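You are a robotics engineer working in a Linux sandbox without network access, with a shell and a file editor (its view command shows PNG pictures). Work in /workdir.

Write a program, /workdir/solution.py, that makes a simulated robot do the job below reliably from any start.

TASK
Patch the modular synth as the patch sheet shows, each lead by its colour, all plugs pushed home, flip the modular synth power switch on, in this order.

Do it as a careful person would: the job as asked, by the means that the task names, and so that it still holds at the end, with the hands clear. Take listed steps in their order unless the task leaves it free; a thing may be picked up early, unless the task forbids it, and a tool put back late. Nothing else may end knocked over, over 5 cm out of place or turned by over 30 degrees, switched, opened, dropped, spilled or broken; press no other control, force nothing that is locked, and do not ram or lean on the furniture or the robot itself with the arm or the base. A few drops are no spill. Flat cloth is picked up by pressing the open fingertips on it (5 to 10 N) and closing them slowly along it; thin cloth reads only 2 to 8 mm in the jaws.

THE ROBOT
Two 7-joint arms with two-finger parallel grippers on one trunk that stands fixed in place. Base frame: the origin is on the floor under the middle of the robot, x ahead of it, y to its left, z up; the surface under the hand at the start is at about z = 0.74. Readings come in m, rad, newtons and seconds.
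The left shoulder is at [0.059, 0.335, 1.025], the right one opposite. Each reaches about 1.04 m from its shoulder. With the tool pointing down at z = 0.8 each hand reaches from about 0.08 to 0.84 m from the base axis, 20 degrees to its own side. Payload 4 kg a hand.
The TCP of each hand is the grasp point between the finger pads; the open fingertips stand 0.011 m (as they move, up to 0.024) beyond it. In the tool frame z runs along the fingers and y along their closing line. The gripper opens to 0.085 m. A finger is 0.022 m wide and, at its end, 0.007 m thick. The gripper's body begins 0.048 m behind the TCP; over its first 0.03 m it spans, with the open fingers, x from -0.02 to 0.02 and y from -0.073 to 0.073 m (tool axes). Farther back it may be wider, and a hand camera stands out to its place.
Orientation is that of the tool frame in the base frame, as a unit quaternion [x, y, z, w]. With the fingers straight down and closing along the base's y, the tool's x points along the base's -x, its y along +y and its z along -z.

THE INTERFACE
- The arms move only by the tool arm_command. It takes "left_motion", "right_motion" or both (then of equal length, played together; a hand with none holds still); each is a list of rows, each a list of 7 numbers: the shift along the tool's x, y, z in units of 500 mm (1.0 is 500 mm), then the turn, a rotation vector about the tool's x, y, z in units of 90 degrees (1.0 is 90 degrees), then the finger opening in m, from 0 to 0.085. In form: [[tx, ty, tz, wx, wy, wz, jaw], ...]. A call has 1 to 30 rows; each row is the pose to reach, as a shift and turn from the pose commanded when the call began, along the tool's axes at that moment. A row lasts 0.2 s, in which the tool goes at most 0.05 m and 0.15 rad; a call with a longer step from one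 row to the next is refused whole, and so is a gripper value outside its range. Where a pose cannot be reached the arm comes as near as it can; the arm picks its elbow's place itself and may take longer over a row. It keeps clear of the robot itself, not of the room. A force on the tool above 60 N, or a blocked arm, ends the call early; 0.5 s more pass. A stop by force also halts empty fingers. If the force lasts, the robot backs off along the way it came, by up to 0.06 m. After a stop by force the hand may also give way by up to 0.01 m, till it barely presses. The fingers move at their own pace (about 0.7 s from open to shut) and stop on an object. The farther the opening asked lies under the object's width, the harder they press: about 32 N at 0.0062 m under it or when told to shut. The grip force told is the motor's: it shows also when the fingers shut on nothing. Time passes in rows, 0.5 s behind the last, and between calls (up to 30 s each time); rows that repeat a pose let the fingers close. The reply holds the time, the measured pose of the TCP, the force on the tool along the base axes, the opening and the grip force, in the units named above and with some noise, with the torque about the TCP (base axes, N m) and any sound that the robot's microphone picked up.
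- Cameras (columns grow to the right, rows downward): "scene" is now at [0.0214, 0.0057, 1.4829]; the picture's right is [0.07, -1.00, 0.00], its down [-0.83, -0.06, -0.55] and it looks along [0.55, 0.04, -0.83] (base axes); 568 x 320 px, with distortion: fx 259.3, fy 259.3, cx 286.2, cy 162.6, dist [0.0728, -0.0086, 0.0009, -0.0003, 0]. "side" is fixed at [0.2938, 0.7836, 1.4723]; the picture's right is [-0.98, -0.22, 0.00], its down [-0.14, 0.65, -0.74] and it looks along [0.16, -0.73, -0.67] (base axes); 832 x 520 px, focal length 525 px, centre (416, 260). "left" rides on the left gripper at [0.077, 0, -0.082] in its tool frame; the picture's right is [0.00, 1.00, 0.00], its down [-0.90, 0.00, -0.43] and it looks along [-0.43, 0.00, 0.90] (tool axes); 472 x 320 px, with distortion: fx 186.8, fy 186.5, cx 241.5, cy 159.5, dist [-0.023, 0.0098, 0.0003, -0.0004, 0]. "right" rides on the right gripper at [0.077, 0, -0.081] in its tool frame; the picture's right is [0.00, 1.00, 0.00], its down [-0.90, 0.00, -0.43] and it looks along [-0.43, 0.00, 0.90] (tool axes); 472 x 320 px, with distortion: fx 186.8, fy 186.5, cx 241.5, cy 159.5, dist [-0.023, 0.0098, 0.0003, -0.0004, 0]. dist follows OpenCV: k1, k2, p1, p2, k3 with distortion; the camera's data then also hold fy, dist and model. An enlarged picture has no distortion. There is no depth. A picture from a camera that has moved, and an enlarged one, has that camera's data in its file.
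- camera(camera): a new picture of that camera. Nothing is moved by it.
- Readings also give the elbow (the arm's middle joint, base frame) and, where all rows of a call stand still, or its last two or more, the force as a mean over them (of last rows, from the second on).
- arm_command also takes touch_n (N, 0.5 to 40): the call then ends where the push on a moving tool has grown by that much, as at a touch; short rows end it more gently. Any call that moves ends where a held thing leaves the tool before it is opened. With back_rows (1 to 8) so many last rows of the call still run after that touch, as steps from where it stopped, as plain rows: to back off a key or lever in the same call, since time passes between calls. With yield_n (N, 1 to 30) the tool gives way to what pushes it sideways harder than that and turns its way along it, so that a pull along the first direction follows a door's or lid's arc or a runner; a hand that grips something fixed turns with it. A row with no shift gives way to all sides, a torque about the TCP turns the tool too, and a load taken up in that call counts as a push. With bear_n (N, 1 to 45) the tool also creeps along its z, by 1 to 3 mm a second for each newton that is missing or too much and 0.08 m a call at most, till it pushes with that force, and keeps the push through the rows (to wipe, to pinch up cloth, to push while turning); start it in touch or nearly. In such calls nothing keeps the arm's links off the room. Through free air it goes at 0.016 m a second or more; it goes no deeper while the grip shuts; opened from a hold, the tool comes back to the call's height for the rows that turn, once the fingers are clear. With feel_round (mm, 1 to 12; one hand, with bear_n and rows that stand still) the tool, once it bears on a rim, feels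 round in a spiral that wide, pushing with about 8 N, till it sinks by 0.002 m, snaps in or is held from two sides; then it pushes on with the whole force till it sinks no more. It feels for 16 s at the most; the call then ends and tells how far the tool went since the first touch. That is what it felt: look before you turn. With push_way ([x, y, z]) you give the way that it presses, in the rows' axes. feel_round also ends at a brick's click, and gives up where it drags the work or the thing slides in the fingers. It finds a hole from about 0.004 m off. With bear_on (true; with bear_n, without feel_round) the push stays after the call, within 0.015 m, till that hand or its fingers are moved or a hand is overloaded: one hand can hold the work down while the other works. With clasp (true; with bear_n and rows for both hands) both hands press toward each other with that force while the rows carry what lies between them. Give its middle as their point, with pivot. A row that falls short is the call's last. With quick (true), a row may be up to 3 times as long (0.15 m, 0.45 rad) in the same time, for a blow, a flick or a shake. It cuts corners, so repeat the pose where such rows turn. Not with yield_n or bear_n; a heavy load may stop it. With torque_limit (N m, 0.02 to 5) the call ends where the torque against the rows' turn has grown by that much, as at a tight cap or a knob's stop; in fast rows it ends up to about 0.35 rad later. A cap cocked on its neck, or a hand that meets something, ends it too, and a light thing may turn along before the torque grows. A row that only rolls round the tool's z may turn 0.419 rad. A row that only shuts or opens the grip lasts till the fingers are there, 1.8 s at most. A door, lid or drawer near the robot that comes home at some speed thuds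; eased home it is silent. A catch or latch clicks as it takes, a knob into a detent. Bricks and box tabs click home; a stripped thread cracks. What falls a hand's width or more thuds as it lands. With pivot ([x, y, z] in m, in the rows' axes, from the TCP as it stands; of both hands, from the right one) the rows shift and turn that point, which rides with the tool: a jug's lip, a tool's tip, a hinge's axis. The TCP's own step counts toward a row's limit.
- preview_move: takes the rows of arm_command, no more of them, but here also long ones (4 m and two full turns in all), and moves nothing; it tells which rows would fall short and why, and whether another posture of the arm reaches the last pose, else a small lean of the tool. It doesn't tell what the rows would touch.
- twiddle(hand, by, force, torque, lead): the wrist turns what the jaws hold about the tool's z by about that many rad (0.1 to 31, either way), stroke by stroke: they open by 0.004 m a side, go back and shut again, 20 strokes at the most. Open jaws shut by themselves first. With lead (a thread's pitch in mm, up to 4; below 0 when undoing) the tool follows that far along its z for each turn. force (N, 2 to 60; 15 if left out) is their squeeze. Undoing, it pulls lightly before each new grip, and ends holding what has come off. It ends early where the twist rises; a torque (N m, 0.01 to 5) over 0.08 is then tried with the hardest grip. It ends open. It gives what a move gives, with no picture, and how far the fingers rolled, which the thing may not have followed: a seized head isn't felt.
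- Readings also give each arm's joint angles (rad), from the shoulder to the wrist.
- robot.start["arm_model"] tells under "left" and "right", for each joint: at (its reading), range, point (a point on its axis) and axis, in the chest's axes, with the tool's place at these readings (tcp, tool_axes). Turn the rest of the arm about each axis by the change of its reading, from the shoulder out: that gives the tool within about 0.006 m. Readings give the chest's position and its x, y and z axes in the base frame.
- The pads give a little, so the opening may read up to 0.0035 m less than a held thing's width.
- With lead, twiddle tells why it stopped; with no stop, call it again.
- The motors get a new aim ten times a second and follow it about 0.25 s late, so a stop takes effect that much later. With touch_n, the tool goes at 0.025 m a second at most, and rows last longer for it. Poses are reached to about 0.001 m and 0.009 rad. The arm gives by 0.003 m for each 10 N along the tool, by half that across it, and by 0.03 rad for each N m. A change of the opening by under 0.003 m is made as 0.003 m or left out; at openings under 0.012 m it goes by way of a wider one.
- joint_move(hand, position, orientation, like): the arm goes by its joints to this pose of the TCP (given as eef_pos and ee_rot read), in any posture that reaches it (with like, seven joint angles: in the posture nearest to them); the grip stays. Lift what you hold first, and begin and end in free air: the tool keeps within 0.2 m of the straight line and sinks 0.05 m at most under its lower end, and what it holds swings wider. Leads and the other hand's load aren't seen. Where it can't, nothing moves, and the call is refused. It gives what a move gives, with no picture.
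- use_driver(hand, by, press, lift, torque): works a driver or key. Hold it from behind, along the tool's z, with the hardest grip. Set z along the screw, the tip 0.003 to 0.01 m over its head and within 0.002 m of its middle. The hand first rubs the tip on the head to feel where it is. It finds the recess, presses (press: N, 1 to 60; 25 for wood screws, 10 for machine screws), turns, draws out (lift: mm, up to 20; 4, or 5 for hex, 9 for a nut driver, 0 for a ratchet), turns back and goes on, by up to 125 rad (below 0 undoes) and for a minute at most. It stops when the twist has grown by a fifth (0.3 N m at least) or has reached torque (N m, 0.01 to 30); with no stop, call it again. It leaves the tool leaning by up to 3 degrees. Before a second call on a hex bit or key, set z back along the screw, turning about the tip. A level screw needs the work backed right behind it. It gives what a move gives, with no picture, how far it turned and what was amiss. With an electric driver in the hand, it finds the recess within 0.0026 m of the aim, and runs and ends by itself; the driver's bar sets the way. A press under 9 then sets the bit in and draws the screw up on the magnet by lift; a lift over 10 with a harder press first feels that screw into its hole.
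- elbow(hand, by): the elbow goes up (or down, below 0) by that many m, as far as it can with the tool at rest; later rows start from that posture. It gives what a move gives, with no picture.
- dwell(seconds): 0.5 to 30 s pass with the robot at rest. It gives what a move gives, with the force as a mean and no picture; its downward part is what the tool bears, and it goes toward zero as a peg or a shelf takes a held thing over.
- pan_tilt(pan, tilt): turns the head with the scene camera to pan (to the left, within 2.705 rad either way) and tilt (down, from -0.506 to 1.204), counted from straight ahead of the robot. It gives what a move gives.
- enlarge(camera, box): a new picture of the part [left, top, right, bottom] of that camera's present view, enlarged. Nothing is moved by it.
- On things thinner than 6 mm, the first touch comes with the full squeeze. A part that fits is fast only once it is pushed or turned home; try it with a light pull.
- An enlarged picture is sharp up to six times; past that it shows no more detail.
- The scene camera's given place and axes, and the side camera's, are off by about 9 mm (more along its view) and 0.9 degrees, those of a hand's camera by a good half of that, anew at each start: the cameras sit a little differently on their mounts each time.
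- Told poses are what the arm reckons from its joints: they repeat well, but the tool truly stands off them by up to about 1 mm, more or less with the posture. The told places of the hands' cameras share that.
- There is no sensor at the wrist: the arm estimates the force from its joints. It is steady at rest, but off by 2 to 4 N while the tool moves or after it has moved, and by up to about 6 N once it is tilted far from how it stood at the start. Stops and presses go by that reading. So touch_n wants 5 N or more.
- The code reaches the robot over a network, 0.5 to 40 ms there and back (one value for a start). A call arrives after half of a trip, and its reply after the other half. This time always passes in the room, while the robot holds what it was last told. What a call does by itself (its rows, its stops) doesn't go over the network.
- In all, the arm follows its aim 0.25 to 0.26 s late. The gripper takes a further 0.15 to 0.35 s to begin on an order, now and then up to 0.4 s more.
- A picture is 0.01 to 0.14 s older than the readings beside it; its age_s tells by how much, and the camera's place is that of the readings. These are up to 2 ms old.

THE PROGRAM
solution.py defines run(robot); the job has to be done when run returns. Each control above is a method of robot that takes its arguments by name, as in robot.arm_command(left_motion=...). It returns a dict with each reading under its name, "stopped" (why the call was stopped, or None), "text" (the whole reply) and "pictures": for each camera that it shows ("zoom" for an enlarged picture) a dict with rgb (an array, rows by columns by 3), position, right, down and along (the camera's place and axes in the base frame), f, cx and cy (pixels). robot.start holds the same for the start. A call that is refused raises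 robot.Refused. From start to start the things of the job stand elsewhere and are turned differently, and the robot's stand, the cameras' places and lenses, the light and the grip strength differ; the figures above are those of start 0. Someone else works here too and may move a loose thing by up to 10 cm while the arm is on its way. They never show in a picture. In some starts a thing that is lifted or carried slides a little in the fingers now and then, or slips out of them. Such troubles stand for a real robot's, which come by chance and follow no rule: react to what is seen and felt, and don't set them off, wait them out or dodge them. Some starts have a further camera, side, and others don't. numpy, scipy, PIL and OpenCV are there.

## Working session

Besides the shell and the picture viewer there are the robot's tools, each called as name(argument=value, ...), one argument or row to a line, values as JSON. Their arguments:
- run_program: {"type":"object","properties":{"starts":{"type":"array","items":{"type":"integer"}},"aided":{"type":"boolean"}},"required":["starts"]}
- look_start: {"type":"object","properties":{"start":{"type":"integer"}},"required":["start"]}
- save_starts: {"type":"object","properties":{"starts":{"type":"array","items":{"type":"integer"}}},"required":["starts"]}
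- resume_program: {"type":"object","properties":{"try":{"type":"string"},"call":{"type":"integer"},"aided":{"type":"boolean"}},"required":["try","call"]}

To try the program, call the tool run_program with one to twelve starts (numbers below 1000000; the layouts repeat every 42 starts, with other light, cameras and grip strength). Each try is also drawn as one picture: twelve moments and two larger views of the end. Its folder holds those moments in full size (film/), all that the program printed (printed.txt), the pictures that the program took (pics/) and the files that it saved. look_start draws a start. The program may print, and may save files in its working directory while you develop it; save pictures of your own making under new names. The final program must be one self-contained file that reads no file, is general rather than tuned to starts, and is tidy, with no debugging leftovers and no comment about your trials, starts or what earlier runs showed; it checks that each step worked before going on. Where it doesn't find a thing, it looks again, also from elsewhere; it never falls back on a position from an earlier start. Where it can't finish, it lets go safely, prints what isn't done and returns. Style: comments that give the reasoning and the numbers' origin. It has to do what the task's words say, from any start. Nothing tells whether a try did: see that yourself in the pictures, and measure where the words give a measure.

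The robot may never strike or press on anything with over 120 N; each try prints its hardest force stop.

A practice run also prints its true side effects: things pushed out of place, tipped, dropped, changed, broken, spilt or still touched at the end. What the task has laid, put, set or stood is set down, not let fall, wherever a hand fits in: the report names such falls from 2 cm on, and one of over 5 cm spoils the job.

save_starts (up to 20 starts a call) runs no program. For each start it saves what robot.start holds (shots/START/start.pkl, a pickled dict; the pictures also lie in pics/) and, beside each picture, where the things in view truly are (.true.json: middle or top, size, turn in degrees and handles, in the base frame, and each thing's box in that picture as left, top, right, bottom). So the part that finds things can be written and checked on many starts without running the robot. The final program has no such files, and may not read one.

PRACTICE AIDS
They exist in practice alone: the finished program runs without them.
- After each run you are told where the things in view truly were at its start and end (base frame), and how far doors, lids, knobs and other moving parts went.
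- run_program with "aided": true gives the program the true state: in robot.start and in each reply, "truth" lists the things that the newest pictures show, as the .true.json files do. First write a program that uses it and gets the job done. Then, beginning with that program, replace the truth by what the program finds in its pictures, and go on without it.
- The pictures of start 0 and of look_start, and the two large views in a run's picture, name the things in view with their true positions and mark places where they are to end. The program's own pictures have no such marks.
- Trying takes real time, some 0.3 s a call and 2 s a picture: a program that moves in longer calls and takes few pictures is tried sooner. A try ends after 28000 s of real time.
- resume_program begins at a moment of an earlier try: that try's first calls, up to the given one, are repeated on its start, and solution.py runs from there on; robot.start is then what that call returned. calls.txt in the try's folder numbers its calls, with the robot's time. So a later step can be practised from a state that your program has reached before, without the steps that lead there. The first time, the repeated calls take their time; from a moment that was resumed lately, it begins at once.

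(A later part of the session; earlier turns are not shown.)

```bash
cd /workdir && cat src/40_hand.py src/55_sheet.py
```

```text
# ---------------------------------------------------------------- one hand

class Hand:
    """Moves one arm. Long moves go by joints, in postures planned here; short ones go straight."""

    def __init__(self, job, name):
        self.job, self.name, self.side = job, name, 1 if name == "left" else -1
        start = job.reading
        self.chain = Chain(start["arm_model"][name], np.array(start["chest position"]), np.array(start["chest axes"]))
        self.aim = self.pose
        self.jaw = min(self.gap, 0.085)
        self.other = None
        self.held = None        # the plug between the fingers, in tool axes

    def read(self, what):
        return self.job.reading[f"{self.name}_{what}"]

    @property
    def pose(self):
        return Pose(np.array(self.read("eef_pos")), Rotation.from_quat(self.read("ee_rot")).as_matrix())

    @property
    def q(self):
        return np.array(self.read("joint angles"))

    @property
    def gap(self):
        return self.read("finger_gap")

    @property
    def force(self):
        return np.array(self.read("ft_force"))

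    def outline(self):
        middles, radii = arm_outline(self.chain, self.q[None], self.gap)
        return middles[0], radii

    def room_round(self, q, loops=False, alone=False, skip=None):
        """Least room round the arm in each posture; the other arm counts as 12 mm stouter than it is."""
        middles, radii = arm_outline(self.chain, q, max(self.gap, JAW_NARROW))
        room = self.job.room.clearance(middles, radii, loops, skip)
        return room if alone else np.minimum(room, apart(middles, radii, *self.other.outline()) - 0.012)

    # -- straight moves

    def rows(self, pose, step, jaw):
        shift, turn = self.aim.R.T @ (pose.p - self.aim.p), turn_of(self.aim.R.T @ pose.R)
        n = min(26, int(max(norm(shift) / step, norm(turn) / 0.12)) + 1)
        return [[*(shift * k / n / 0.5).tolist(), *(turn * k / n / (np.pi / 2)).tolist(), float(jaw)] for k in range(1, n + 1)]

    def slide(self, pose, step=0.03, jaw=None, rest=0, **options):
        """Straight to the pose, then so many rows at rest. Tells whether it got there unstopped."""
        self.jaw = self.jaw if jaw is None else jaw
        rows = self.rows(pose, step, self.jaw)
        reply = self.job.call("arm_command", **{f"{self.name}_motion": rows + rows[-1:] * rest}, **options)
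        short = bool(reply["stopped"]) or "out of reach" in reply["text"]
        self.aim = self.pose if short or "bear_n" in options else pose
        if self.jaw == 0:
            self.check_hold()
        return not short

    def nudge(self, by, **options):
        return self.slide(shifted(self.aim, by), **options)

    def correct(self, goal):
        """From the measured pose to the goal: what the arm stands off its aim stays the same over a short way."""
        self.slide(Pose(goal.p + self.aim.p - self.pose.p, goal.R @ self.pose.R.T @ self.aim.R), step=0.01)

    def grip(self, jaw):
        self.slide(self.aim, jaw=jaw, rest=2)

    def drive(self, way, travel, force, sound):
        """Push or pull along way till the sound is heard, within that travel and force; then take the load off.
        Under load the arm gives by some 0.7 mm and 1.2 mrad a newton, enough to cock a pin in its jack,
        so each step of 3 mm also sets the measured pose back on its line. Tells whether the sound came."""
        start, unloaded, before = self.pose, self.force, self.job.heard[sound]
        for _ in range(25):
            off = start.p - self.pose.p
            self.slide(Pose(self.aim.p + off + (0.003 - off @ way) * way, start.R @ self.pose.R.T @ self.aim.R), 0.0015, rest=2)
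            log("push", (self.pose.p - start.p) @ way * 1e3, self.force, self.job.heard[sound] - before)
            if self.job.heard[sound] > before or (self.pose.p - start.p) @ way > travel or (unloaded - self.force) @ way > force:
                break
        self.slide(self.pose)
        return self.job.heard[sound] > before

    # -- moves by joints

    def swing(self, q):
        """To the posture q, all joints together; in pieces, since the robot refuses wide swings."""
        begin = self.q
        pieces = int(abs(q - begin).max() / 1.3) + 1
        for k in range(1, pieces + 1):
            self.joint_step(begin + (q - begin) * k / pieces)

    def joint_step(self, q, halvings=2):
        p, rot = (a[0] for a in self.chain.forward(q[None])[:2])
        try:
            reply = self.job.call("joint_move", hand=self.name, position=p.tolist(),
                                  orientation=Rotation.from_matrix(rot).as_quat().tolist(), like=q.tolist())
        except Trouble:
            if not halvings:
                raise
            self.joint_step((self.q + q) / 2, halvings - 1)
            return self.joint_step(q, halvings - 1)
        self.aim = self.pose if reply["stopped"] else Pose(p, rot)
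        if reply["stopped"] and norm(self.pose.p - p) > 0.01:
            raise Trouble(f"the {self.name} arm was stopped ({reply['stopped']})")

    def way_to(self, goal):
        """Postures that lead the empty hand to the posture goal, over the things on the table; None if there are none."""
        begin, table = self.q, self.job.room.table

        def spare(q):
            """Room to spare: to solid things, to the leads' loops, and to the bench, which holds things that
            are not modelled, so that the arm had better stay high and near the work."""
            middles = arm_outline(self.chain, q, self.gap)[0]
            bench = np.minimum(middles[..., 2] - table - 0.17, np.minimum(0.9 - abs(middles[..., 1]), middles[..., 0] + 0.25))
            return np.c_[self.room_round(q) - 0.02, self.room_round(q, loops=True) - 0.01, bench.min(1)]

        ends = np.array([begin, goal])
        places, short = self.chain.forward(ends)[0], np.minimum(spare(ends), 0) - 0.004

        def clear(a, b):
            # Where an end of the way is short of room, so may be the postures near it.
            q = np.linspace(a, b, int(abs(b - a).max() / 0.06) + 2)
            away = norm(self.chain.forward(q)[0][:, None] - places)[..., None]
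            return (spare(q) > np.minimum((short + [0.08, 0.2, 0.2] * away).min(1), 0)).all()

        if clear(begin, goal):
            return [goal]
        # Else grow ways from both ends through ever wider scattered postures, till one posture joins both.
        trees = [[begin]], [[goal]]
        for spread in np.linspace(0.1, 1.0, 500):
            via = begin + self.job.random.random() * (goal - begin) + self.job.random.normal(0, spread, 7)
            if self.chain.margin(via) < JOINT_MARGIN or not clear(via, via):
                continue
            links = []
            for tree in trees:
                nearest = [tree[0]] + sorted(tree[1:], key=lambda way: norm(way[-1] - via))[:2]
                links.append(next((way for way in nearest if clear(way[-1], via)), None))
                tree += [links[-1] + [via]] if links[-1] else []
            if all(links):
                return links[0][1:] + [via] + links[1][::-1]
        return None

    def plan(self, poses, from_here=False, alone_from=99, skip=None):
        """Postures for a run of poses, begun in the present posture or else in any: (cost, postures) or None.
        From the pose numbered alone_from on, the other arm is taken to have made way."""
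        steps, marks = steps_through([self.pose] * from_here + poses)
        shared = marks[alone_from] if alone_from < len(marks) else len(steps)

        def free(q, k):
            return self.room_round(q, alone=k >= shared, skip=skip) > 0.002

        if from_here:
            return thread(self.chain, steps, free, self.q[None])
        first = self.chain.postures(steps[0])
        if not len(first):
            return None
        first = first[free(first, 0)]
        return thread(self.chain, steps, free, first, 0.25 * abs(first - self.q).max(-1) + strain(self.chain, first))

    def best_plan(self, options, enough=3, **how):
        """Of options (cost, poses, ...), cheapest first, the best of the first few that can be done,
        as (cost, postures, option); None if none can."""
        plans = []
        for option in self.job.ranked(options)[:60]:
            planned = self.plan(option[1], **how)
            if planned:
                plans.append((option[0] + planned[0], planned[1], option))
            if len(plans) == enough:
                break
        return min(plans, key=lambda plan: plan[0], default=None)

    def fly(self, posture):
        """Empty-handed to the posture."""
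        way = self.way_to(posture)
        if not way:
            raise Trouble(f"the {self.name} hand has no clear way")
        for q in way:
            self.swing(q)

    def fly_to(self, poses):
        """Empty-handed to the first of these poses that can be reached."""
        planned = self.best_plan([(k, [pose]) for k, pose in enumerate(poses)], enough=1)
        if not planned:
            raise Trouble(f"the {self.name} hand cannot get there")
        self.fly(planned[1][0])

    def trace(self, postures):
        """Along planned postures (the first is the present one), leaving out those that lie on the way anyhow."""
        p, rot = self.chain.forward(postures)[:2]

        def direct(i, j):
            way_p, way_rot = self.chain.forward(np.linspace(postures[i], postures[j], j - i + 1))[:2]
            return (abs(postures[j] - postures[i]).max() < 1.0 and norm(way_p - p[i:j + 1]).max() < 0.012
                    and (way_rot * rot[i:j + 1]).sum((1, 2)).min() > 2.98)

        i = 0
        while i < len(postures) - 1:
            i = max([i + 1] + [j for j in range(i + 2, len(postures)) if direct(i, j)])
            self.joint_step(postures[i])
            self.check_hold()
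            self.other.check_hold()

    def check_hold(self):
        if self.held is not None and self.gap < EMPTY:
            self.held = None
            raise Trouble(f"the plug slipped from the {self.name} hand")


# ---------------------------------------------------------------- the patch sheet

def sheet_axes(yaw, lean=SHEET_LEAN):
    """Along the sheet, up its face and out of its face."""
    along, up = level(yaw - np.pi / 2), np.cos(lean) * UP + np.sin(lean) * level(yaw)
    return np.array([along, up, np.cross(along, up)])


def on_sheet(across, up):
    """Sheet coordinates of shares of its width and height."""
    return np.stack(np.broadcast_arrays((np.asarray(across) - 0.5) * SHEET[0], np.asarray(up) * SHEET[1], 0.0), -1)


def sheet_rims(count):
    shares = np.linspace(0.06, 0.94, count)
    rims = [on_sheet(0, shares), on_sheet(1, shares), on_sheet(shares, 0), on_sheet(shares, 1)]
    return np.concatenate(rims), np.repeat([(-1, 0, 0), (1, 0, 0), (0, -1, 0), (0, 1, 0)], count, 0)


def find_sheet(view, room):
    """Rough place of the sheet: a pale oblong of its size that stands on the table and faces the robot."""
    pale = np.log(cv2.dilate(view.rgb.min(2), np.ones((2, 2), np.uint8)) + np.float32(12))
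    pale = cv2.GaussianBlur(pale, (0, 0), 1.0)
    local, outwards = sheet_rims(7)
    u, v = np.meshgrid(np.arange(-0.45, 0.55, 0.012), np.arange(0.1, 0.55, 0.012))
    feet = room.panel.place(np.c_[u.ravel(), v.ravel(), np.full(u.size, -PANEL_HEIGHT)])
    best, found = -np.inf, None
    for yaw in room.panel.yaw + np.radians(np.arange(-32, 33, 4)):
        axes = sheet_axes(yaw)
        inside, outside = (view.sample(feet[:, None] + (local + d * outwards) @ axes, pale) for d in (-0.01, 0.014))
        score = (np.clip(inside - outside, -0.3, 0.5) + 0.3 * inside).mean(1)
        if score.max() > best:
            best, found = score.max(), (feet[score.argmax()], axes)
    return found


def fit_sheet(view, sheet):
    """Fit the sheet's place, yaw and lean to its rims."""
    local, outwards = sheet_rims(20)
    pale = view.rgb.min(2).astype(np.float32)
    first = x = np.r_[sheet[0], np.arctan2(sheet[1][0, 0], -sheet[1][0, 1]), SHEET_LEAN]

    def misses(x):
        rims = ((view.project(x[:3] + local @ sheet_axes(*x[3:])) - pixels) * normals).sum(1)
        return np.r_[softened(rims[slope > 2], max(1.0, reach * 200)), (x - first) / [0.05, 0.05, 0.01, 0.2, 0.05]]

    for reach in (0.02, 0.008, 0.003):
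        axes = sheet_axes(*x[3:])
        points = x[:3] + local @ axes
        pixels, normals = image_normals(view, points, np.cross(outwards @ axes, axes[2]), outwards @ axes)
        pixels, slope = falling_edges(pale, pixels, normals, max(2.0, reach * view.f[0] / view.depth(x[:3])))
        x = least_squares(misses, x, x_scale=0.001, max_nfev=25).x
    return x[:3], sheet_axes(*x[3:])


def read_sheet(view, sheet):
    """{colour: its two jacks}, from the coloured discs (7 mm in radius) on the drawing's jacks.
    None unless each jack is plainly blank or coloured, and each colour turns up twice."""
    ring = np.array([0.0035 * level(a) for a in np.arange(8) * np.pi / 4] + [np.zeros(3)])
    jacks = [(c, r) for c in range(6) for r in range(3)]
    points = sheet[0] + np.array([on_sheet(SHEET_COLUMNS[c], SHEET_ROWS[r]) + ring for c, r in jacks]) @ sheet[1]
    if not view.shows(points).all():
        return None
    patch = {}
    for jack, tints in zip(jacks, view.tints(view.sample(points))):
        tint = np.median(tints, 0)
        if norm(tint) > 0.2:
            # Print is paler than the leads' plastic, so the hue alone decides.
            colour = max(COLOURS, key=lambda name: unit(COLOURS[name]) @ unit(tint))
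            if np.median(norm(tints - tint)) > 0.12 or unit(COLOURS[colour]) @ unit(tint) < 0.95:
                return None
            patch.setdefault(colour, []).append(jack)
    return patch if patch and all(len(pair) == 2 for pair in patch.values()) else None
```

```bash
cd /workdir && cat src/80_lead.py
```

```text
# ---------------------------------------------------------------- one lead

HOVER = PIN + 0.016     # height of a plug's foot over the jack before it is lined up; its grip may be 12 mm out
HANG = 0.4              # of the held plug over the panel, so that the other one dangles above the plugged leads
Pick = namedtuple("Pick", "cost poses hand plug grip ahead skew jaw way_up")


class Lead:
    """Brings one lead into its two jacks. One hand lifts it by a plug, the other catches the plug that then
    dangles, and each plugs its end in: a plug let go over the panel would land where no hand can take it."""

    def __init__(self, job, colour, jacks):
        self.job, self.eyes, self.room, self.colour = job, job.eyes, job.room, colour
        self.jacks = dict(zip(job.hands.values(), sorted(jacks)))   # the left hand serves the left jack
        self.sight = Sight(job, colour)
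        self.mounts = self.eyes.mounts

    def heading(self, hand, degrees):
        """A level direction, so many degrees from straight onto the panel, coming from the hand's own side."""
        return level(self.room.panel.yaw - hand.side * np.radians(degrees))

    def jack(self, hand):
        return self.room.panel.jack(self.jacks[hand])

    def close_on(self, hand, grip):
        """The body is 11 mm across its flats and 12 mm across its corners; more means another lead's cable too."""
        hand.grip(0)
        log("gap", hand.gap, hand.read("finger_force"))
        if not 0.0095 < hand.gap < 0.0135:
            raise Trouble("the fingers missed the plug")
        hand.held = grip

    # -- taking it up

    def hang_poses(self, hand, grip, degrees, start, farthest=0.6):
        """Up from start till the lead hangs free, then across to over its jacks, as far as the arms reach at that
        height. The tool leans 30 degrees, so the cable leaves the plug towards the other hand and hangs there."""
        ahead, lean = self.heading(hand, degrees), np.arccos(grip.axis[2]) - np.radians(30)
        over = np.mean([self.jack(each) for each in self.jacks], 0) - 0.06 * ahead
        poses = []
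        for (x, y, _), limit in ((start, farthest), (over, 0.53)):
            foot = np.array([np.clip(x, 0.36, limit), np.clip(y, -0.45, 0.45), self.room.panel.origin[2] + HANG])
            plug = Plug(foot, -np.cos(lean) * UP - np.sin(lean) * ahead)
            poses.append(pose_for(plug, grip, np.cos(lean) * ahead - np.sin(lean) * UP))
        return poses

    def hangs(self, hand, grip, start, and_insert):
        """Options (cost, poses) to hold the lead up; with and_insert they go on to the jack."""
        onward = self.insertions(hand, grip)[:2] if and_insert else [(0, [])]
        return [(cost + abs(degrees - 55) / 30 + 8 * (0.67 - farthest), self.hang_poses(hand, grip, degrees, start, farthest) + poses)
                for degrees in (55, 75, 35, 15) for farthest in (0.67, 0.6, 0.53) if farthest == 0.67 or farthest < start[0]
                for cost, poses, *_ in onward]

    def pinned_at(self, plugs):
        """Where the lead runs under the sheet's stand, or so near that it may; else None. It lies within 25 mm
        of the line between its plugs, and within 60 mm of one plug's own line."""
        foot, axes = self.room.sheet
        far_end, wave = (plugs[1].foot, 0.025) if len(plugs) == 2 else (plugs[0].at(-CABLE - 2 * BODY), 0.06)
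        line = np.linspace(plugs[0].foot, far_end, 30) - foot
        along = line @ axes[0]
        outside = np.maximum(abs(along) - SHEET[0] / 2, line @ unit(axes[2] * [1, 1, 0]))
        return foot + np.clip(along[outside.argmin()], -SHEET[0] / 2, SHEET[0] / 2) * axes[0] if outside.min() < wave else None

    def ways_up(self, plug, pinned):
        """Options (cost, shifts) from the grip to where the lead can be lifted. The stand is so light that a lead
        would tip it over, so one that is pinned is first drawn out low, best away from the stand's corner."""
        if pinned is None:
            return [(0, [0.06 * UP])]
        foot, (along, _, facing) = self.room.sheet
        aside, front = along * np.sign((plug.foot - pinned) @ along), unit(facing * [1, 1, 0])
        length = min(norm(plug.foot - pinned) + 0.09, CABLE + 2 * (BODY + PIN))
        return [(6 * (aside @ (pinned - foot) < 0) + 2 * abs(angle - 0.8) + 20 * height,
                 [0.02 * UP, (pinned - plug.foot + length * (np.cos(angle) * front + np.sin(angle) * aside)) * [1, 1, 0] + height * UP])
                for angle, height in itertools.product((0.8, 0.35, 1.15), (0.02, 0.06, 0.1))]

    def pick_options(self, hand, plug, crowding, pinned, awkward):
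        """The grip that also inserts is best. Next to the case only steeper ones fit, at the price of a second catch.
        Awkward ones stand askew, which reaches further, or come at a raised plug from the side."""
        raised = plug.at(-BODY / 2)[2] > self.room.table + 0.009
        down = frame(plug.axis, -UP)[:, 0]
        ways = [(0, down, 0)]
        if awkward:
            ways += [(2 + 5 * abs(skew), down, skew) for skew in (-0.55, -0.3, 0.3, 0.55)]
            ways += [(abs(roll), turns(plug.axis, roll) @ down, 0) for roll in np.radians(np.r_[-150:0:30, 30:181:30]) if raised]
        options = []
        for (degrees, flipped), (cost, ahead, skew) in itertools.product(((40, 0), (65, 0), (90, 0), (90, 1), (65, 1)), ways):
            grip, jaw = grip_of(np.radians(degrees), PLUG_RADIUS - 0.001, flipped), JAW_NARROW + 0.022 * abs(skew)
            pose = shifted(pose_for(plug, grip, ahead, skew), 0.005 * raised * UP)      # fingertips may touch the panel
            room = hand_room(self.room, [pose], jaw)[0]
            come = [shifted(pose, -0.09 * ahead), pose]
            if room < 0.002 or pose.R[2, 2] > -0.3 or not hand.plan(come, alone_from=0):
                continue
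            cost += flipped + 100 * max(0, 0.012 - room) + 4 * max(0, -hand.side * plug.foot[1]) + 25 * crowding
            lifts = (way for way in sorted(self.ways_up(plug, pinned), key=lambda way: way[0])
                     if hand.plan([pose] + [shifted(pose, by) for by in way[1]], alone_from=0))
            for (lift_cost, shifts), and_insert in itertools.product(itertools.islice(lifts, 1), {degrees == 40, False}):
                poses = come + [shifted(pose, by) for by in shifts]
                options += [Pick(cost + lift_cost + more + 5 * (not and_insert), poses + onward, hand, plug, grip, ahead, skew, jaw, shifts)
                            for more, onward in self.hangs(hand, grip, plug.foot + shifts[-1], and_insert)]
        return options

    def choose_pick(self):
        """(first posture, Pick). Awkward ways are looked into only where the plain ones come dear or have failed."""
        found = self.sight.find_loose()
        pinned = self.pinned_at([plug for _, plug in found])
        for awkward in (self.job.troubles > 1, True):
            plans = [hand.best_plan([option for crowding, plug in found for option in self.pick_options(hand, plug, crowding, pinned, awkward)],
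                                    alone_from=0) for hand in self.jacks]
            cost, postures, option = min(filter(None, plans), key=lambda plan: plan[0], default=(np.inf, None, None))
            if awkward or cost < 15:
                break
        if not option:
            raise Trouble("no hand can get at the lead")
        log("pick", option[2].name, cost, option[3], "skew", option[6], "pinned", pinned is not None, option[8][-1], option[4].axis)
        return postures[0], Pick(*option)

    def pick(self):
        posture, (_, _, hand, plug, grip, ahead, skew, jaw, way_up) = self.choose_pick()
        self.job.park(hand.other)
        hand.grip(jaw)
        hand.fly(posture)
        for height in (0.03, 0.012):
            plug = self.sight.look_again(hand, plug)
            pose = pose_for(plug, grip, ahead, skew)
            hand.slide(shifted(pose, -height * ahead))
        hand.nudge(0.017 * ahead, touch_n=5)
        log("touch", hand.pose.p - pose.p, bool(self.job.reading["stopped"]), hand.force)
        hand.nudge(-0.0015 * ahead)     # closing, the fingertips move forward by about 1 mm
        self.close_on(hand, grip)
        hand.nudge(way_up[0], step=0.015)
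        for by in way_up[1:]:
            drag = hand.plan([shifted(pose, by)], from_here=True)
            hand.trace(drag[1]) if drag else hand.slide(shifted(pose, by))

    def hang(self, hand):
        start = hand.held.to_room(hand.pose).foot
        rise = [shifted(hand.pose, 0.1 * UP)] if abs(self.room.panel.local(start)[1]) < 0.1 and start[2] < self.room.table + 0.15 else []
        for and_insert in (True, False):
            planned = hand.best_plan([(cost, rise + poses) for cost, poses in self.hangs(hand, hand.held, start, and_insert)],
                                     2, from_here=True, alone_from=len(rise) + 3)
            if planned:
                return hand.trace(planned[1][:steps_through([hand.pose] + planned[2][1])[1][len(rise) + 2] + 1])
        raise Trouble("the lead cannot be held up")

    def catch(self, hand):
        holder = hand.other
        self.job.call("dwell", seconds=3.5)     # the swing dies in about 5 s
        self.sight.check_grip(holder)
        near = holder.held.to_room(holder.pose).at(-BODY) + 0.055 * unit(holder.pose.R[:, 2] * [1, 1, 0]) - 0.26 * UP
        plug = self.sight.dangling(["scene", holder.name, hand.name], near, (0.09, 0.09, 0.06), 0.004)
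        if not plug:
            raise Trouble("the dangling plug is not to be seen")
        log("dangles", plug.at(-BODY / 2) - near)
        # If the holder's own grip is no good for the jack, this hand will have to hold the lead up in its turn.
        onward = self.insertions(hand, FREE_GRIP)[:4] if self.can_insert(holder) else self.hangs(hand, FREE_GRIP, plug.foot, True)
        options = []
        for degrees, (cost, poses, *_) in itertools.product((75, 55, 95, 30), onward + [(10, [])]):
            ahead = self.heading(hand, degrees)
            pose = pose_for(plug, FREE_GRIP, ahead)
            options.append((cost + abs(degrees - 75) / 30, [shifted(pose, -0.07 * pose.R[:, 2]), pose, *poses], ahead))
        planned = hand.best_plan(options, alone_from=2)
        if not planned:
            raise Trouble("the dangling plug cannot be reached")
        ahead = planned[2][2]
        log("catch", hand.name, planned[0], ahead)
        self.room.dangling = plug.at(PIN)
        try:
            hand.fly(planned[1][0])
        finally:
            self.room.dangling = None
        hand.grip(0.036)
        pose = pose_for(self.sight.settled(["scene", hand.name], plug), FREE_GRIP, ahead)
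        hand.slide(shifted(pose, -0.04 * pose.R[:, 2]))
        hand.slide(pose, step=0.015)
        self.close_on(hand, FREE_GRIP)

    def let_dangle(self, hand):
        """The hands trade heights, and this one lets its plug go where it will hang, to catch it anew."""
        holder = hand.other
        start = holder.held.to_room(holder.pose).foot
        for and_insert in (True, False):
            for _, poses in self.job.ranked(self.hangs(holder, holder.held, start, and_insert))[:8]:
                if not holder.plan(poses, from_here=True, alone_from=0):
                    continue
                rise = holder.plan(poses[:2], from_here=True, alone_from=0)[1]
                for aside, drop in ((0.1, 0.17), (0.14, 0.13), (0.16, 0.08)):
                    low = poses[1].p - aside * self.heading(hand, 90) + 0.03 * self.heading(hand, 0) - drop * UP
                    step_back = shifted(hand.pose, -0.06 * self.heading(hand, 90))
                    sink = hand.plan([step_back, Pose(low, hand.pose.R)], from_here=True, alone_from=0)
                    if sink and self.move_in_turns((holder, hand), (rise, sink[1])):
                        log("let dangle", hand.name, aside)
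                        return self.let_go(hand, 0.05)
        raise Trouble("the hands cannot trade heights")

    def move_in_turns(self, hands, courses):
        turns = in_turns(hands, courses)
        for hand, postures in turns or []:
            hand.trace(postures)
        return bool(turns)

    def let_go(self, hand, jaw=JAW_NARROW):
        hand.held = None
        hand.grip(jaw)
        hand.nudge(-0.07 * hand.aim.R[:, 2], step=0.02)

    # -- bringing it to the jacks

    def stances(self, hand, grip, height):
        """(cost, pose, heading) with a plug so held at that height over the hand's jack, the clearest first."""
        jack, stances = self.jacks[hand], []
        others = [self.room.panel.jack(other) for other in self.room.plugged if other != jack]
        for degrees in range(-30, 121, 15):
            ahead = self.heading(hand, degrees)
            pose = pose_for(Plug(self.jack(hand) + height * UP, -UP), grip, ahead)
            if hand_room(self.room, [pose], 2 * PLUG_RADIUS, jack)[0] < 0.002 or not len(hand.chain.postures(pose)):
                continue
            # A plugged lead stands up from its plug for some 90 mm before it bends over.
            middles, radii = hand_outline(pose.p[None], pose.R[None], JAW_NARROW)
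            cables = [(post_distance(middles, other, 0.11, 0.003) - radii).min() for other in others]
            stances.append((abs(degrees - 60) / 45 + sum(60 * max(0, 0.025 - room) for room in cables), pose, ahead))
        return sorted(stances, key=lambda stance: stance[0])

    def insertions(self, hand, grip):
        """Options (cost, poses, heading) to bring the held plug down over its jack, and in till it stands by itself."""
        if not 15 < np.degrees(np.arctan2(grip.axis[0], grip.axis[2])) < 55:
            return []
        return [(cost, [shifted(pose, 0.14 * UP - 0.02 * ahead), shifted(pose, (HOVER - 0.006) * UP), pose], ahead)
                for cost, pose, ahead in self.stances(hand, grip, 0.006)]

    def can_insert(self, hand):
        """Not if the plug has slid so far that the pads have only its pin or cable."""
        return hand.gap > 0.009 and bool(hand.best_plan(self.insertions(hand, hand.held), 1, from_here=True, alone_from=0))

    def watch_posts(self, hand, worker_ahead):
        """Options (cost, poses) for the hand to look across the other's work, low, from in front of the case."""
        panel = self.room.panel
        jack = self.jack(hand.other)
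        target, u = jack + 0.02 * UP, panel.local(jack)[0]
        options = []
        for aside, v, w, degrees in itertools.product((0.1, 0.13, 0.16), (-0.105, -0.135), (0.09, 0.125), (90, 70)):
            ahead = self.heading(hand, degrees)
            pose = Pose(panel.place([u - hand.side * aside, v, w]), attitude(np.arctan2(ahead[1], ahead[0]), GRIP_ANGLE))
            lens = self.eyes.lens(hand.name, pose)
            sight, line = unit((target - lens.p) * [1, 1, 0]), np.linspace(lens.p, target, 40)
            hidden = sum(post_distance(line, panel.jack(other), 0.06, 0.007).min() < 0.004 for other in self.room.plugged)
            # Its own fingers hide what lies straight ahead, and two lines of sight tell most at right angles.
            cost = (3 * hidden + 3 * (sight @ ahead > np.cos(np.radians(13))) + 4 * (sight @ worker_ahead) ** 2
                    + 10 * norm(target - lens.p) + 10 * w)
            if len(hand.chain.postures(pose)):
                options.append((cost, [shifted(pose, (0.19 - w) * UP), pose]))
        return options

    def bring_both(self):
        """One plug to over its jack, the other hand to where it can watch. Gives the first hand."""
        for hand in sorted(self.jacks, key=lambda hand: self.jacks[hand][1]):
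            for cost, poses, ahead in self.job.ranked(self.insertions(hand, hand.held))[:5]:
                if not hand.plan(poses, from_here=True, alone_from=0):
                    continue
                course = hand.plan(poses[:2], from_here=True, alone_from=0)[1]
                for _, post in self.job.ranked(self.watch_posts(hand.other, ahead))[:12]:
                    watch = hand.other.plan(post, from_here=True, alone_from=0)
                    if watch and self.move_in_turns((hand, hand.other), (course, watch[1])):
                        log("bring", hand.name, cost, ahead, self.room.panel.local(post[-1].p))
                        return hand
        raise Trouble("the hands cannot bring the lead to its jacks")

    def bring_second(self, hand):
        _, _, (_, poses, ahead) = hand.best_plan(self.insertions(hand, hand.held), from_here=True, alone_from=0)
        course = hand.plan(poses[:2], from_here=True, alone_from=0)[1]
        watcher, outlines = hand.other, arm_outline(hand.chain, course, hand.gap)

        def makes_way(post):
            middles, radii = hand_outline(post.p[None], post.R[None], JAW_NARROW)
            return apart(*outlines, middles[0], radii).min() > 0.012

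        posts = [(cost, post[1:]) for cost, post in self.watch_posts(watcher, ahead) if makes_way(post[1])]
        watch = watcher.best_plan(posts, from_here=True)
        log("second", hand.name, ahead, watch and self.room.panel.local(watch[2][1][-1].p))
        if watch:
            watcher.trace(watch[1])
        if not watch or hand.room_round(course).min() < 0:
            self.job.withdraw(watcher)
            self.job.park(watcher)
        hand.trace(course)

    # -- plugging it in

    def measure(self, hand):
        """The held plug as both hands' cameras show it, counted from its jack."""
        if not self.sight.in_hand(hand, self.job.hands, self.mounts):
            raise Trouble("the held plug is not plain to see")
        plug = hand.held.to_room(hand.pose)
        return Plug(plug.foot - self.jack(hand), plug.axis)

    def line_up(self, hand):
        """The pin upright and 5 mm over the jack. A jack takes a pin that is 1.8 mm off, and a last correction
        of under 3 mm comes true to well within that."""
        for _ in range(4):
            plug = self.measure(hand)
            log("align", plug.at(PIN) * 1e3, plug.axis)
            hand.correct(pose_for(Plug(self.jack(hand) + (PIN + 0.005) * UP, -UP), hand.held, hand.pose.R[:, 2]))
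            if norm(plug.at(PIN)[:2]) + BODY * norm(plug.axis[:2]) < 0.003:
                return

    def entered(self, hand):
        """The height of the plug's foot if its pin is 3 mm or more down the hole, not on the nut or tipped over; else None."""
        plug = self.measure(hand)
        log("height", plug.foot * 1e3, plug.axis)
        return plug.foot[2] if plug.foot[2] < PIN - 0.003 and norm(plug.foot[:2]) < 0.004 and norm(plug.axis[:2]) < 0.14 else None

    def insert(self, hand):
        """The jack's spring is heard to snap behind the pin's tip when the plug is home."""
        jack, snaps = self.jacks[hand], self.job.heard["snap"]
        self.mounts = self.job.survey.register()
        self.line_up(hand)
        hand.nudge(-0.011 * UP, touch_n=7)      # the first 6 mm of the jack take about 3 N
        height = self.entered(hand)
        if height is None:
            hand.slide(hand.aim, rest=4, bear_n=12, feel_round=5, push_way=(-UP @ hand.aim.R).tolist())
            log("felt", self.job.reading["stopped"])
            height = self.entered(hand)
        home = self.job.heard["snap"] > snaps
        if height is None and not home:
            hand.nudge(0.02 * UP)
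            raise Trouble("the pin does not find the jack")
        self.room.plugged[jack] = self.colour
        # From about 21 N the plug slides in the pads, and the hand sinks further than it: keep that off the panel.
        spare = hand_room(self.room, [hand.pose], hand.gap, jack)[0] - 0.001
        if home or hand.drive(-UP, min(height + 0.004, spare), 26, "snap"):
            self.job.home.add(jack)
        self.let_go(hand)

    def reach_for(self, hand, grip, height):
        """The open fingers round the plug that stands in the hand's jack."""
        options = []
        for cost, pose, _ in self.stances(hand, grip, height):
            back = shifted(pose, -0.07 * pose.R[:, 2])
            options.append((cost + 2 * norm(turn_of(hand.pose.R.T @ pose.R)), [shifted(back, 0.11 * UP), back, pose]))
        planned = hand.best_plan([(cost, poses[1:]) for cost, poses in options if norm(poses[1].p - hand.pose.p) < 0.08],
                                 1, from_here=True, skip=self.jacks[hand])
        hand.grip(JAW_NARROW)
        if planned:
            hand.slide(planned[2][1][0])
        else:
            self.job.withdraw(hand)
            planned = hand.best_plan(options, skip=self.jacks[hand])
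            if not planned:
                raise Trouble("the plug in the jack cannot be reached")
            hand.fly(planned[1][0])
            hand.trace(planned[1][:steps_through(planned[2][1])[1][1] + 1])
        hand.slide(planned[2][1][-1], step=0.015)

    def height(self, hand):
        """Of the plug that stands in the hand's jack; None if it is not there."""
        views = self.eyes.zooms(Plug(self.jack(hand), -UP).surroundings(0.04))
        for view in views:
            view.remount(self.mounts[view.camera])
        heights = self.sight.standing(views, self.jacks[hand])
        return np.median(heights) if heights else None

    def press_home(self, hand):
        """Where friction alone would not carry the push, the pads bear on the plug's shoulder. No plug takes over 45 N."""
        jack = self.jacks[hand]
        if hand.held is not None:
            self.let_go(hand)
        height = self.height(hand)
        if height is None:
            del self.room.plugged[jack]
            return
        self.reach_for(hand, SHOULDER_GRIP, max(height, 0) + 0.002)     # a measured height may be 2 mm short
        hand.grip(0)
        log("shoulder", hand.gap)
        snapped = hand.gap > EMPTY and hand.drive(-UP, max(height, 0) + 0.009, 48, "snap")
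        self.let_go(hand)
        if not snapped:
            height = self.height(hand)
            if height is None or height > 0.002:
                raise Trouble("the plug does not go home")
        self.job.home.add(jack)

    def unplug(self, hand):
        """The other plug is lost or badly held: begin anew from this one, whose place is known."""
        jack = self.jacks[hand]
        self.reach_for(hand, FREE_GRIP, 0)
        self.close_on(hand, FREE_GRIP)
        if not hand.drive(UP, 0.012, 40, "pop"):
            self.let_go(hand)
            raise Trouble("the plug does not come out")
        self.job.pulled += 1
        self.job.home.remove(jack)
        del self.room.plugged[jack]
        hand.nudge(0.03 * UP, step=0.01)

    def lay_down(self):
        """Giving up: a lead that is in the air is laid along the front of the synth, not let fall."""
        holding = sorted((hand for hand in self.jacks if hand.held is not None), key=lambda hand: hand.pose.p[2])
        for hand in holding:
            if hand is holding[-1] and not any(jack in self.room.plugged for jack in self.jacks.values()):
                self.job.park(hand.other)
                options = []
                for aside, degrees in itertools.product((0.25, 0.15, 0.32), (90, 60, 120, -90)):
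                    foot = self.room.panel.place([0.05 - hand.side * aside, -0.14, 0.012 - PANEL_HEIGHT])
                    pose = pose_for(Plug(foot, -self.heading(hand, degrees)), hand.held, -UP)
                    options.append((len(options), [shifted(pose, 0.25 * UP), pose]))
                planned = hand.best_plan(options, 1, from_here=True)
                if planned:
                    hand.trace(planned[1])
            self.let_go(hand)
            self.job.withdraw(hand)

    # -- the whole

    def step(self):
        holding = [hand for hand in self.jacks if hand.held is not None]
        to_go = [hand for hand, jack in self.jacks.items() if jack not in self.room.plugged]
        proud = [hand for hand, jack in self.jacks.items() if hand not in to_go and jack not in self.job.home]
        if proud:
            self.press_home(proud[0])
        elif len(to_go) == 1:
            hand = to_go[0]
            if hand.held is None or not self.can_insert(hand):
                return self.unplug(hand.other)
            self.bring_second(hand)
            checkpoint(self.job, "insert2")  #DEV
            self.insert(hand)
        elif not holding:
            self.pick()
        elif len(holding) == 1:
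            self.hang(holding[0])
            checkpoint(self.job, "hung")  #DEV
            self.catch(holding[0].other)
        else:
            for hand in holding:
                self.sight.check_grip(hand)
                if not self.can_insert(hand):
                    return self.let_dangle(hand)
            self.job.survey.follow_synth()
            first = self.bring_both()
            checkpoint(self.job, "insert1")  #DEV
            self.insert(first)

    def patch(self):
        """Each step goes by what the hands hold and what is plugged, so after a trouble it just goes on from there."""
        self.job.troubles = 0
        for _ in range(40):     # a lead takes four steps if all goes well
            if self.job.home.issuperset(self.jacks.values()) or self.job.troubles > TRIES:
                break
            checkpoint(self.job, self.colour)  #DEV
            if not self.job.attempt(self.step):
                self.job.troubles += 1
                self.job.attempt(self.job.collect_hands)
        self.job.attempt(self.lay_down)
        for hand in self.jacks:
            self.job.attempt(self.job.withdraw, hand)
```

```bash
cd /workdir && cat src/90_job.py src/72_survey.py src/75_grips.py
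```

```text
# ---------------------------------------------------------------- the job

def patching_order(patch):
    """Leads whose jacks lie behind those of others come first, as the hands come from the front."""
    left, order = dict(patch), []

    def shuts_in(colour):
        behind = sum(c == column and r < row for column, row in left[colour] for jacks in left.values() for c, r in jacks)
        return behind, sum(row for _, row in left[colour])

    while left:
        order.append(min(left, key=shuts_in))
        del left[order[-1]]
    return order


class Job:
    def __init__(self, robot):
        self.robot, self.reading, self.room = robot, robot.start, Room()
        self.hands = {name: Hand(self, name) for name in ("left", "right")}
        left, right = self.hands.values()
        left.other, right.other = right, left
        self.survey = Survey(self)
        self.random = np.random.default_rng(0)
        self.patch = {}
        self.troubles = 0       # with the present lead
        self.last_trouble = None
        self.heard = Counter()
        self.pulled = 0         # pops that are accounted for
        self.home = set()       # jacks whose plugs are right in
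        self.powered = False

    def call(self, control, **arguments):
        try:
            reply = getattr(self.robot, control)(**arguments)
        except self.robot.Refused as refusal:
            raise Trouble(f"{control} was refused ({refusal})")
        self.reading = {**self.reading, **reply}
        sounds = reply["text"].partition("heard")[2].split("\n")[0]
        self.heard.update(sound for sound in ("snap", "pop", "click") if sound in sounds)
        LOG[0] = self.reading["time_s"]  #DEV
        if sounds: log("HEARD", sounds)  #DEV
        if reply["stopped"] and "touch" not in str(arguments) and "feel" not in str(arguments): log("STOPPED", reply["stopped"])  #DEV
        return reply

    def attempt(self, step, *arguments):
        try:
            step(*arguments)
            return True
        except Trouble as trouble:
            log("TROUBLE", trouble)
            self.last_trouble = trouble
            return False

    def ranked(self, options):
        """Options (cost, ...), cheapest first. After troubles the costs are shaken up, so as to try other ways."""
        return sorted(((cost + self.random.uniform(0, max(0, self.troubles - 1)), *rest) for cost, *rest in options),
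                      key=lambda option: option[0])

    def park(self, hand):
        """Beside the synth and out of the head camera's way, turned as it will be to catch a plug."""
        x, y = (0.42, 0.0) if self.room.panel is None else self.room.panel.place([0.04, -0.08, 0])[:2]
        place = np.array([np.clip(x, 0.36, 0.45), 0.6 * y + 0.33 * hand.side, 1.12])
        if norm(hand.pose.p - place) > 0.03:
            hand.fly_to([Pose(place, attitude(-hand.side * np.radians(degrees), np.radians(20))) for degrees in (80, 55, 20)])

    def withdraw(self, hand):
        """Up and back, out from between the leads."""
        rise = self.room.table + 0.27 - hand.pose.p[2]
        if rise > 0.01:
            planned = hand.best_plan([(k, [shifted(hand.pose, share * rise * (UP - back * hand.pose.R[:, 2] * [1, 1, 0]))])
                                      for k, (share, back) in enumerate(itertools.product((1, 0.6), (0.4, 0, 1, -0.4)))], 1, from_here=True)
            if planned:
                hand.trace(planned[1])
            else:
                hand.nudge(0.05 * UP)

    def collect_hands(self):
        """After a trouble: empty hands open and come away, and the synth is looked for anew."""
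        for hand in self.hands.values():
            if hand.gap < EMPTY:
                hand.held = None
        for hand in self.hands.values():
            if hand.held is None:
                hand.grip(max(hand.jaw, JAW_NARROW))
                if hand.pose.p[2] < self.room.table + 0.3:
                    hand.nudge(-0.04 * hand.aim.R[:, 2])
                    self.withdraw(hand)
        if self.patch:
            self.survey.follow_synth()

    def clear_hands(self):
        for hand in self.hands.values():
            hand.grip(JAW_NARROW)
            self.withdraw(hand)
            self.park(hand)

    def prepare(self):
        self.clear_hands()
        self.survey.find_synth()
        self.survey.calibrate()
        self.patch = self.survey.read_patch()

    def inspect(self):
        """A plug that is pulled from its spring pops. Where that was heard and not meant, or a plug is seen to stand
        well proud, those that are not seen to be home are struck off, to be pressed in or plugged anew."""
        self.clear_hands()
        self.survey.follow_synth()
        popped, self.pulled = self.heard["pop"] > self.pulled, self.heard["pop"]
        for column in (0, 3):
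            views = self.eyes.zooms(lattice(self.room.panel.jack((column + 1, 1)) + 0.02 * UP, (0.05, 0.08, 0.03), 0.01))
            for jack in [jack for jack in self.home if column <= jack[0] < column + 3]:
                heights = Sight(self, self.room.plugged[jack]).standing(views, jack)
                # One view's height may be 3 mm off.
                if (not heights or np.median(heights) > 0.0025) if popped else (len(heights) > 1 and min(heights) > 0.004):
                    log("STRUCK", jack, heights)
                    self.home.remove(jack)

    def switch_on(self):
        """Press the rocker's far end, marked ON, with the edge of the shut fingertips. It stands 13 mm over the panel
        and clicks down to 7 mm; no switch takes over 40 N."""
        hand, panel = self.hands["right"], self.room.panel
        spot, options = panel.place([ROCKER[0], ROCKER[1] + 0.01, 0.03]), []
        for degrees, tilt in itertools.product((90, 70, 110, 50, 30, 0), (20, 30, 10)):
            axes = attitude(panel.yaw + np.radians(degrees), np.radians(tilt))
            pose = Pose(spot - axes @ [PAD - 0.001, 0, fingertip(0)], axes)
            options.append((abs(degrees - 90) / 20 + abs(tilt - 20) / 20, [shifted(pose, 0.15 * UP - 0.03 * axes[:, 2] * [1, 1, 0]), pose]))
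        planned = hand.best_plan(options)
        if not planned:
            raise Trouble("the power switch cannot be reached")
        hand.fly(planned[1][0])
        hand.grip(0)
        hand.trace(planned[1])
        hand.nudge(-0.013 * UP, touch_n=6)
        hand.drive(-UP, hand.pose.p[2] - planned[2][1][1].p[2] + 0.026, 45, "click")
        hand.slide(planned[2][1][1])
        self.withdraw(hand)
        self.park(hand)
        if not self.survey.lamp_lit():
            raise Trouble("the power lamp is not lit")
        self.powered = True

    def unpatched(self):
        return [colour for colour in patching_order(self.patch)[:N_LEADS] if not self.home.issuperset(self.patch[colour])]

    def work(self):
        if not restore(self):  #DEV
          if not any(self.attempt(self.prepare) for _ in range(3)):
            return
        for _ in range(3):
            for colour in self.unpatched():
                log("=====", colour)
                Lead(self, colour, self.patch[colour]).patch()
                if self.heard["pop"] > self.pulled:
                    break       # mend that before more leads shut it in
            self.attempt(self.inspect)
            if not self.unpatched():
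                break
        # The power comes last, so it stays off while the patch is not whole.
        for self.troubles in range(4):
            if self.unpatched() or self.attempt(self.switch_on):
                break
            self.attempt(self.collect_hands)


def run(robot):
    robot = Counted(robot)  #DEV
    job = Job(robot)
    job.work()
    job.attempt(job.clear_hands)
    if not job.powered:
        leads = ", ".join(job.unpatched() if job.patch else ["all"]) or "none"
        print(f"Not done: the power is not seen to be on; leads still to be patched: {leads}. Last trouble: {job.last_trouble}.")
    job.eyes.look("scene")  #DEV
    job.eyes.zooms(job.room.panel.place(lattice(np.array([0.04, 0, 0.03]), (0.2, 0.1, 0.06), 0.02)))  #DEV
    log("END", job.powered, job.heard)  #DEV
# ---------------------------------------------------------------- the survey

class Survey:
    """Finds the synth and the sheet and keeps track of them, calibrates the cameras and reads the sheet."""

    def __init__(self, job):
        self.job, self.eyes, self.room = job, job.eyes, job.room

    def zoom_on(self, camera, panel):
        return self.eyes.zoom(camera, panel.place(lattice(np.zeros(3), (0.17, 0.1, 0), 0.01)))

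    def find_synth(self):
        """Roughly, with the head's camera; if it is not in sight, the head looks round the table."""
        panel = find_panel(self.eyes.look("scene"))
        for y in (0, 0.35, -0.35):
            panel = panel or find_panel(self.eyes.turn_head(np.array([0.55, y, TABLE_Z])))
        if not panel:
            raise Trouble("the synth is not to be seen")
        self.room.panel = panel
        # Aimed a little behind the panel, the head has the leads and the sheet in view too.
        self.room.sheet = find_sheet(self.eyes.turn_head(panel.place([0.05, 0.06, 0])), self.room)

    def calibrate(self):
        """The cameras sit some 6 mm and half a degree off their told places, and a jack forgives under 2 mm.
        Views of the panel from differently turned hands tell each camera's error from the panel's own place."""
        views = []
        for hand in self.job.hands.values():
            taken = 0
            for u, heading, tilt, distance in ((0.0, -10, -15, 0.26), (-0.08, 45, -5, 0.23), (-0.05, -60, 15, 0.21),
                                               (-0.06, -90, 30, 0.21), (0.0, -35, -10, 0.22), (-0.05, 20, 15, 0.22)):
                axes = attitude(np.radians(heading) * hand.side, np.radians(tilt))
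                try:
                    hand.fly_to([self.eyes.facing(hand, self.room.panel.place([u * hand.side, 0, 0]), axes, distance)])
                except Trouble:
                    continue
                views.append(self.eyes.look(hand.name))
                if len(views) == 1:
                    self.room.panel = find_panel(views[0], self.room.panel) or self.room.panel
                taken += 1
                if taken == 4:
                    break
            self.job.park(hand)
            if taken < 2:
                raise Trouble(f"the {hand.name} hand cannot look at the panel")
        hands = {name: np.zeros(6) for name in self.job.hands}
        panel, mounts, agreed = fit_panel(views, self.room.panel, hands, (0.018, 0.012, 0.008, 0.004, 0.002))
        # The head's camera may be 30 mm off at the panel: begin from where it sees the stripes itself.
        scene = self.zoom_on("scene", self.room.panel)
        offset = panel.origin - (find_panel(self.eyes.lenses["scene"], panel) or panel).origin
        _, head, head_agreed = fit_panel([scene], panel, {"scene": np.r_[offset @ scene.R, 0, 0, 0]}, (0.02, 0.008, 0.004, 0.002), 1e-5)
        log("calibrated", panel.origin, panel.yaw, agreed, head_agreed, {k: v * 1e3 for k, v in {**mounts, **head}.items()})
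        if min(agreed, head_agreed) < 0.6:
            raise Trouble("the cameras could not be calibrated")
        self.room.panel = panel
        self.eyes.mounts.update(mounts, **head)
        self.eyes.learn_whites(views + [scene], panel)

    def refit(self, views, panel):
        """Take the panel to be where the views show it, within 10 mm of the given one, if they show it well enough."""
        height = self.room.panel.origin[2]
        panel, _, agreed = fit_panel(views, Panel((*panel.origin[:2], height), panel.yaw), {}, (0.01, 0.005, 0.002), 0.005, lift_play=1e-4)
        log("synth", [v.camera for v in views], (panel.origin - self.room.panel.origin) * 1e3, panel.yaw - self.room.panel.yaw, agreed)
        if agreed > 0.3:    # leads, fingers and their shadows hide up to half of the rims
            self.room.panel = panel
        return agreed > 0.3

    def follow_synth(self):
        """The synth stands loose: 7 N sideways slide it, and someone may move it."""
        if not self.refit([self.zoom_on("scene", self.room.panel)], self.room.panel):
            for camera in self.eyes.mounts:
                panel = find_panel(self.eyes.look(camera))
                if panel and self.refit([self.zoom_on(camera, panel)], panel):
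                    break

    def follow_sheet(self):
        """Its stand is loose too. A place that is further off than someone would move it is a false find."""
        view = self.eyes.look("scene")
        sheet = fit_sheet(view, find_sheet(view, self.room))
        log("sheet", (sheet[0] - self.room.sheet[0]) * 1e3, sheet[1][0] @ self.room.sheet[1][0])
        if 0.015 < norm(sheet[0] - self.room.sheet[0]) < 0.15:
            self.room.sheet = sheet

    def register(self):
        """The hand cameras' errors as the arms now stand, found on the panel itself, so that the arms' own
        errors of about 1 mm drop out."""
        panel = self.room.panel
        views = [self.eyes.look(name) for name in self.job.hands if self.eyes.lens(name).shows(panel.place(plate_rims()[0])).mean() > 0.3]
        if not views or not self.refit(views, panel):
            raise Trouble("the synth is not where it was")
        mounts = dict(self.eyes.mounts)
        for view in views:
            _, fitted, agreed = fit_panel([view], self.room.panel, {view.camera: mounts[view.camera]}, (0.004, 0.002), 1e-6, 0.002)
            log("registered", view.camera, (fitted[view.camera] - mounts[view.camera]) * 1e3, agreed)
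            mounts.update(fitted if agreed > 0.3 else {})
        return mounts

    def read_patch(self):
        """With the head's camera, and failing that with a hand's from near by."""
        for hand in (None, None, *self.job.hands.values()):
            self.room.sheet = find_sheet(self.eyes.look("scene"), self.room)
            foot, axes = self.room.sheet
            if hand:
                tool = attitude(np.arctan2(-axes[2, 1], -axes[2, 0]), np.radians(25))
                hand.fly_to([self.eyes.facing(hand, foot + 0.14 * axes[1], tool, d) for d in (0.36, 0.32, 0.4)])
            view = self.eyes.zoom(hand.name if hand else "scene", foot + on_sheet([-0.08, 1.08], [[-0.08], [1.08]]).reshape(-1, 3) @ axes)
            sheet = fit_sheet(view, self.room.sheet)
            patch = read_sheet(view, sheet)
            if hand:
                self.job.park(hand)
            if patch:
                self.room.sheet = sheet
                return patch
        raise Trouble("the patch sheet could not be read")

    def lamp_lit(self):
        """Lit, the power lamp (4 mm) outshines the white plates; unlit it has under half their brightness."""
        panel = self.room.panel
        spots = panel.place(lattice(np.array([*LAMP, 0.002]), (0.006, 0.006, 0), 0.0005)).reshape(25, 25, 3)
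        views = self.eyes.zooms(spots.reshape(-1, 3))
        shine = [cv2.erode(view.sample(spots)[..., 1], np.ones((5, 5), np.uint8)).max() / min(view.white[1], 235) for view in views]
        log("LAMP", [v.camera for v in views], shine)
        return max(shine, default=0) > 0.9


# ---------------------------------------------------------------- grips

PAD = 0.011                     # half a finger's width
GRIP_ANGLE = np.radians(40)     # between tool and plug: with less the palm meets the cable, with more the camera the panel
JAW_NARROW = 0.022              # leaves 5 mm each side of a plug, and room for its neighbours
EMPTY = 0.0012                  # the opening reads less than this only on nothing; the 4 mm cable reads 2.5 mm


def grip_of(angle, depth, flipped=False, bare=0.008):
    """A plug in tool axes, at that angle to the fingers, its pin on the camera's side unless flipped. The pads
    reach past its axis by depth and leave so much of the body bare, to stay off the panel when it is home."""
    side, tip = -1 if flipped else 1, fingertip(2 * PLUG_RADIUS)
    sin, cos = np.sin(angle), np.cos(angle)
    axis, ahead = np.array([side * sin, 0, cos]), np.array([-side * cos, 0, sin])
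    return Plug((tip * cos + PAD * sin + bare) * axis + (tip * sin + PAD * cos - depth) * ahead, axis)


# For a plug that hangs or stands free: deeper would hide its outline from the other hand's camera.
FREE_GRIP = grip_of(GRIP_ANGLE, 0.009)
# The pads' lowest corners close round the cable's sleeve just behind the body and push on its shoulder.
SHOULDER_GRIP = grip_of(GRIP_ANGLE, 2 * PAD * np.cos(GRIP_ANGLE), bare=BODY + 0.001)


def pose_for(plug, grip, ahead, skew=0.0):
    """The tool's pose in which the grip is that plug, with the fingers coming at it along ahead.
    With skew they stand turned about that way, and will swing a loose plug into line as they close."""
    if skew:
        axis = rotation(skew * ahead) @ plug.axis
        plug = Plug(plug.at(-0.02) + 0.02 * axis, axis)     # the pads' corner comes 20 mm behind the foot
    axes = frame(plug.axis, ahead) @ frame(grip.axis, UP).T
    return Pose(plug.foot - axes @ grip.foot, axes)


def hand_room(room, poses, gap, skip=None):
    """Least room round the hand alone at each of the poses."""
    return room.clearance(*hand_outline(np.array([p.p for p in poses]), np.array([p.R for p in poses]), gap), skip=skip)


def in_turns(hands, courses):
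    """Shares two hands' courses out in turns, so that they keep apart and the lead between them stays slack.
    Gives [(hand, postures)] with the fewest turns, or None."""
    (middles_a, radii_a), (middles_b, radii_b) = (arm_outline(h.chain, q, h.gap) for h, q in zip(hands, courses))
    room = np.array([apart(middles_b, radii_b, middles, radii_a) for middles in middles_a])
    ends = []
    for hand, q in zip(hands, courses):
        p, rot = hand.chain.forward(q)[:2]
        ends.append(p + rot @ hand.held.at(-BODY))
    span = ends[0][:, None] - ends[1]
    # A level span needs 70 mm of the cable for its two bends, a hanging one has only one bend.
    slack = np.maximum(CABLE - 0.07 + 0.15 * abs(span[..., 2]), norm(span[0, 0]) + 0.002) - norm(span)
    fine = (room > min(0.012, room[0, 0] - 0.002)) & (slack > 0)
    ways, queue = {(0, 0): []}, [(0, 0)]
    for here in queue:
        for k in (0, 1):
            there = list(here)
            while there[k] + 1 < fine.shape[k]:
                there[k] += 1
                if not fine[tuple(there)]:
                    break
                if tuple(there) not in ways:
                    ways[tuple(there)] = ways[here] + [(hands[k], courses[k][here[k]:there[k] + 1])]
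                    queue.append(tuple(there))
    return ways.get((fine.shape[0] - 1, fine.shape[1] - 1))
```

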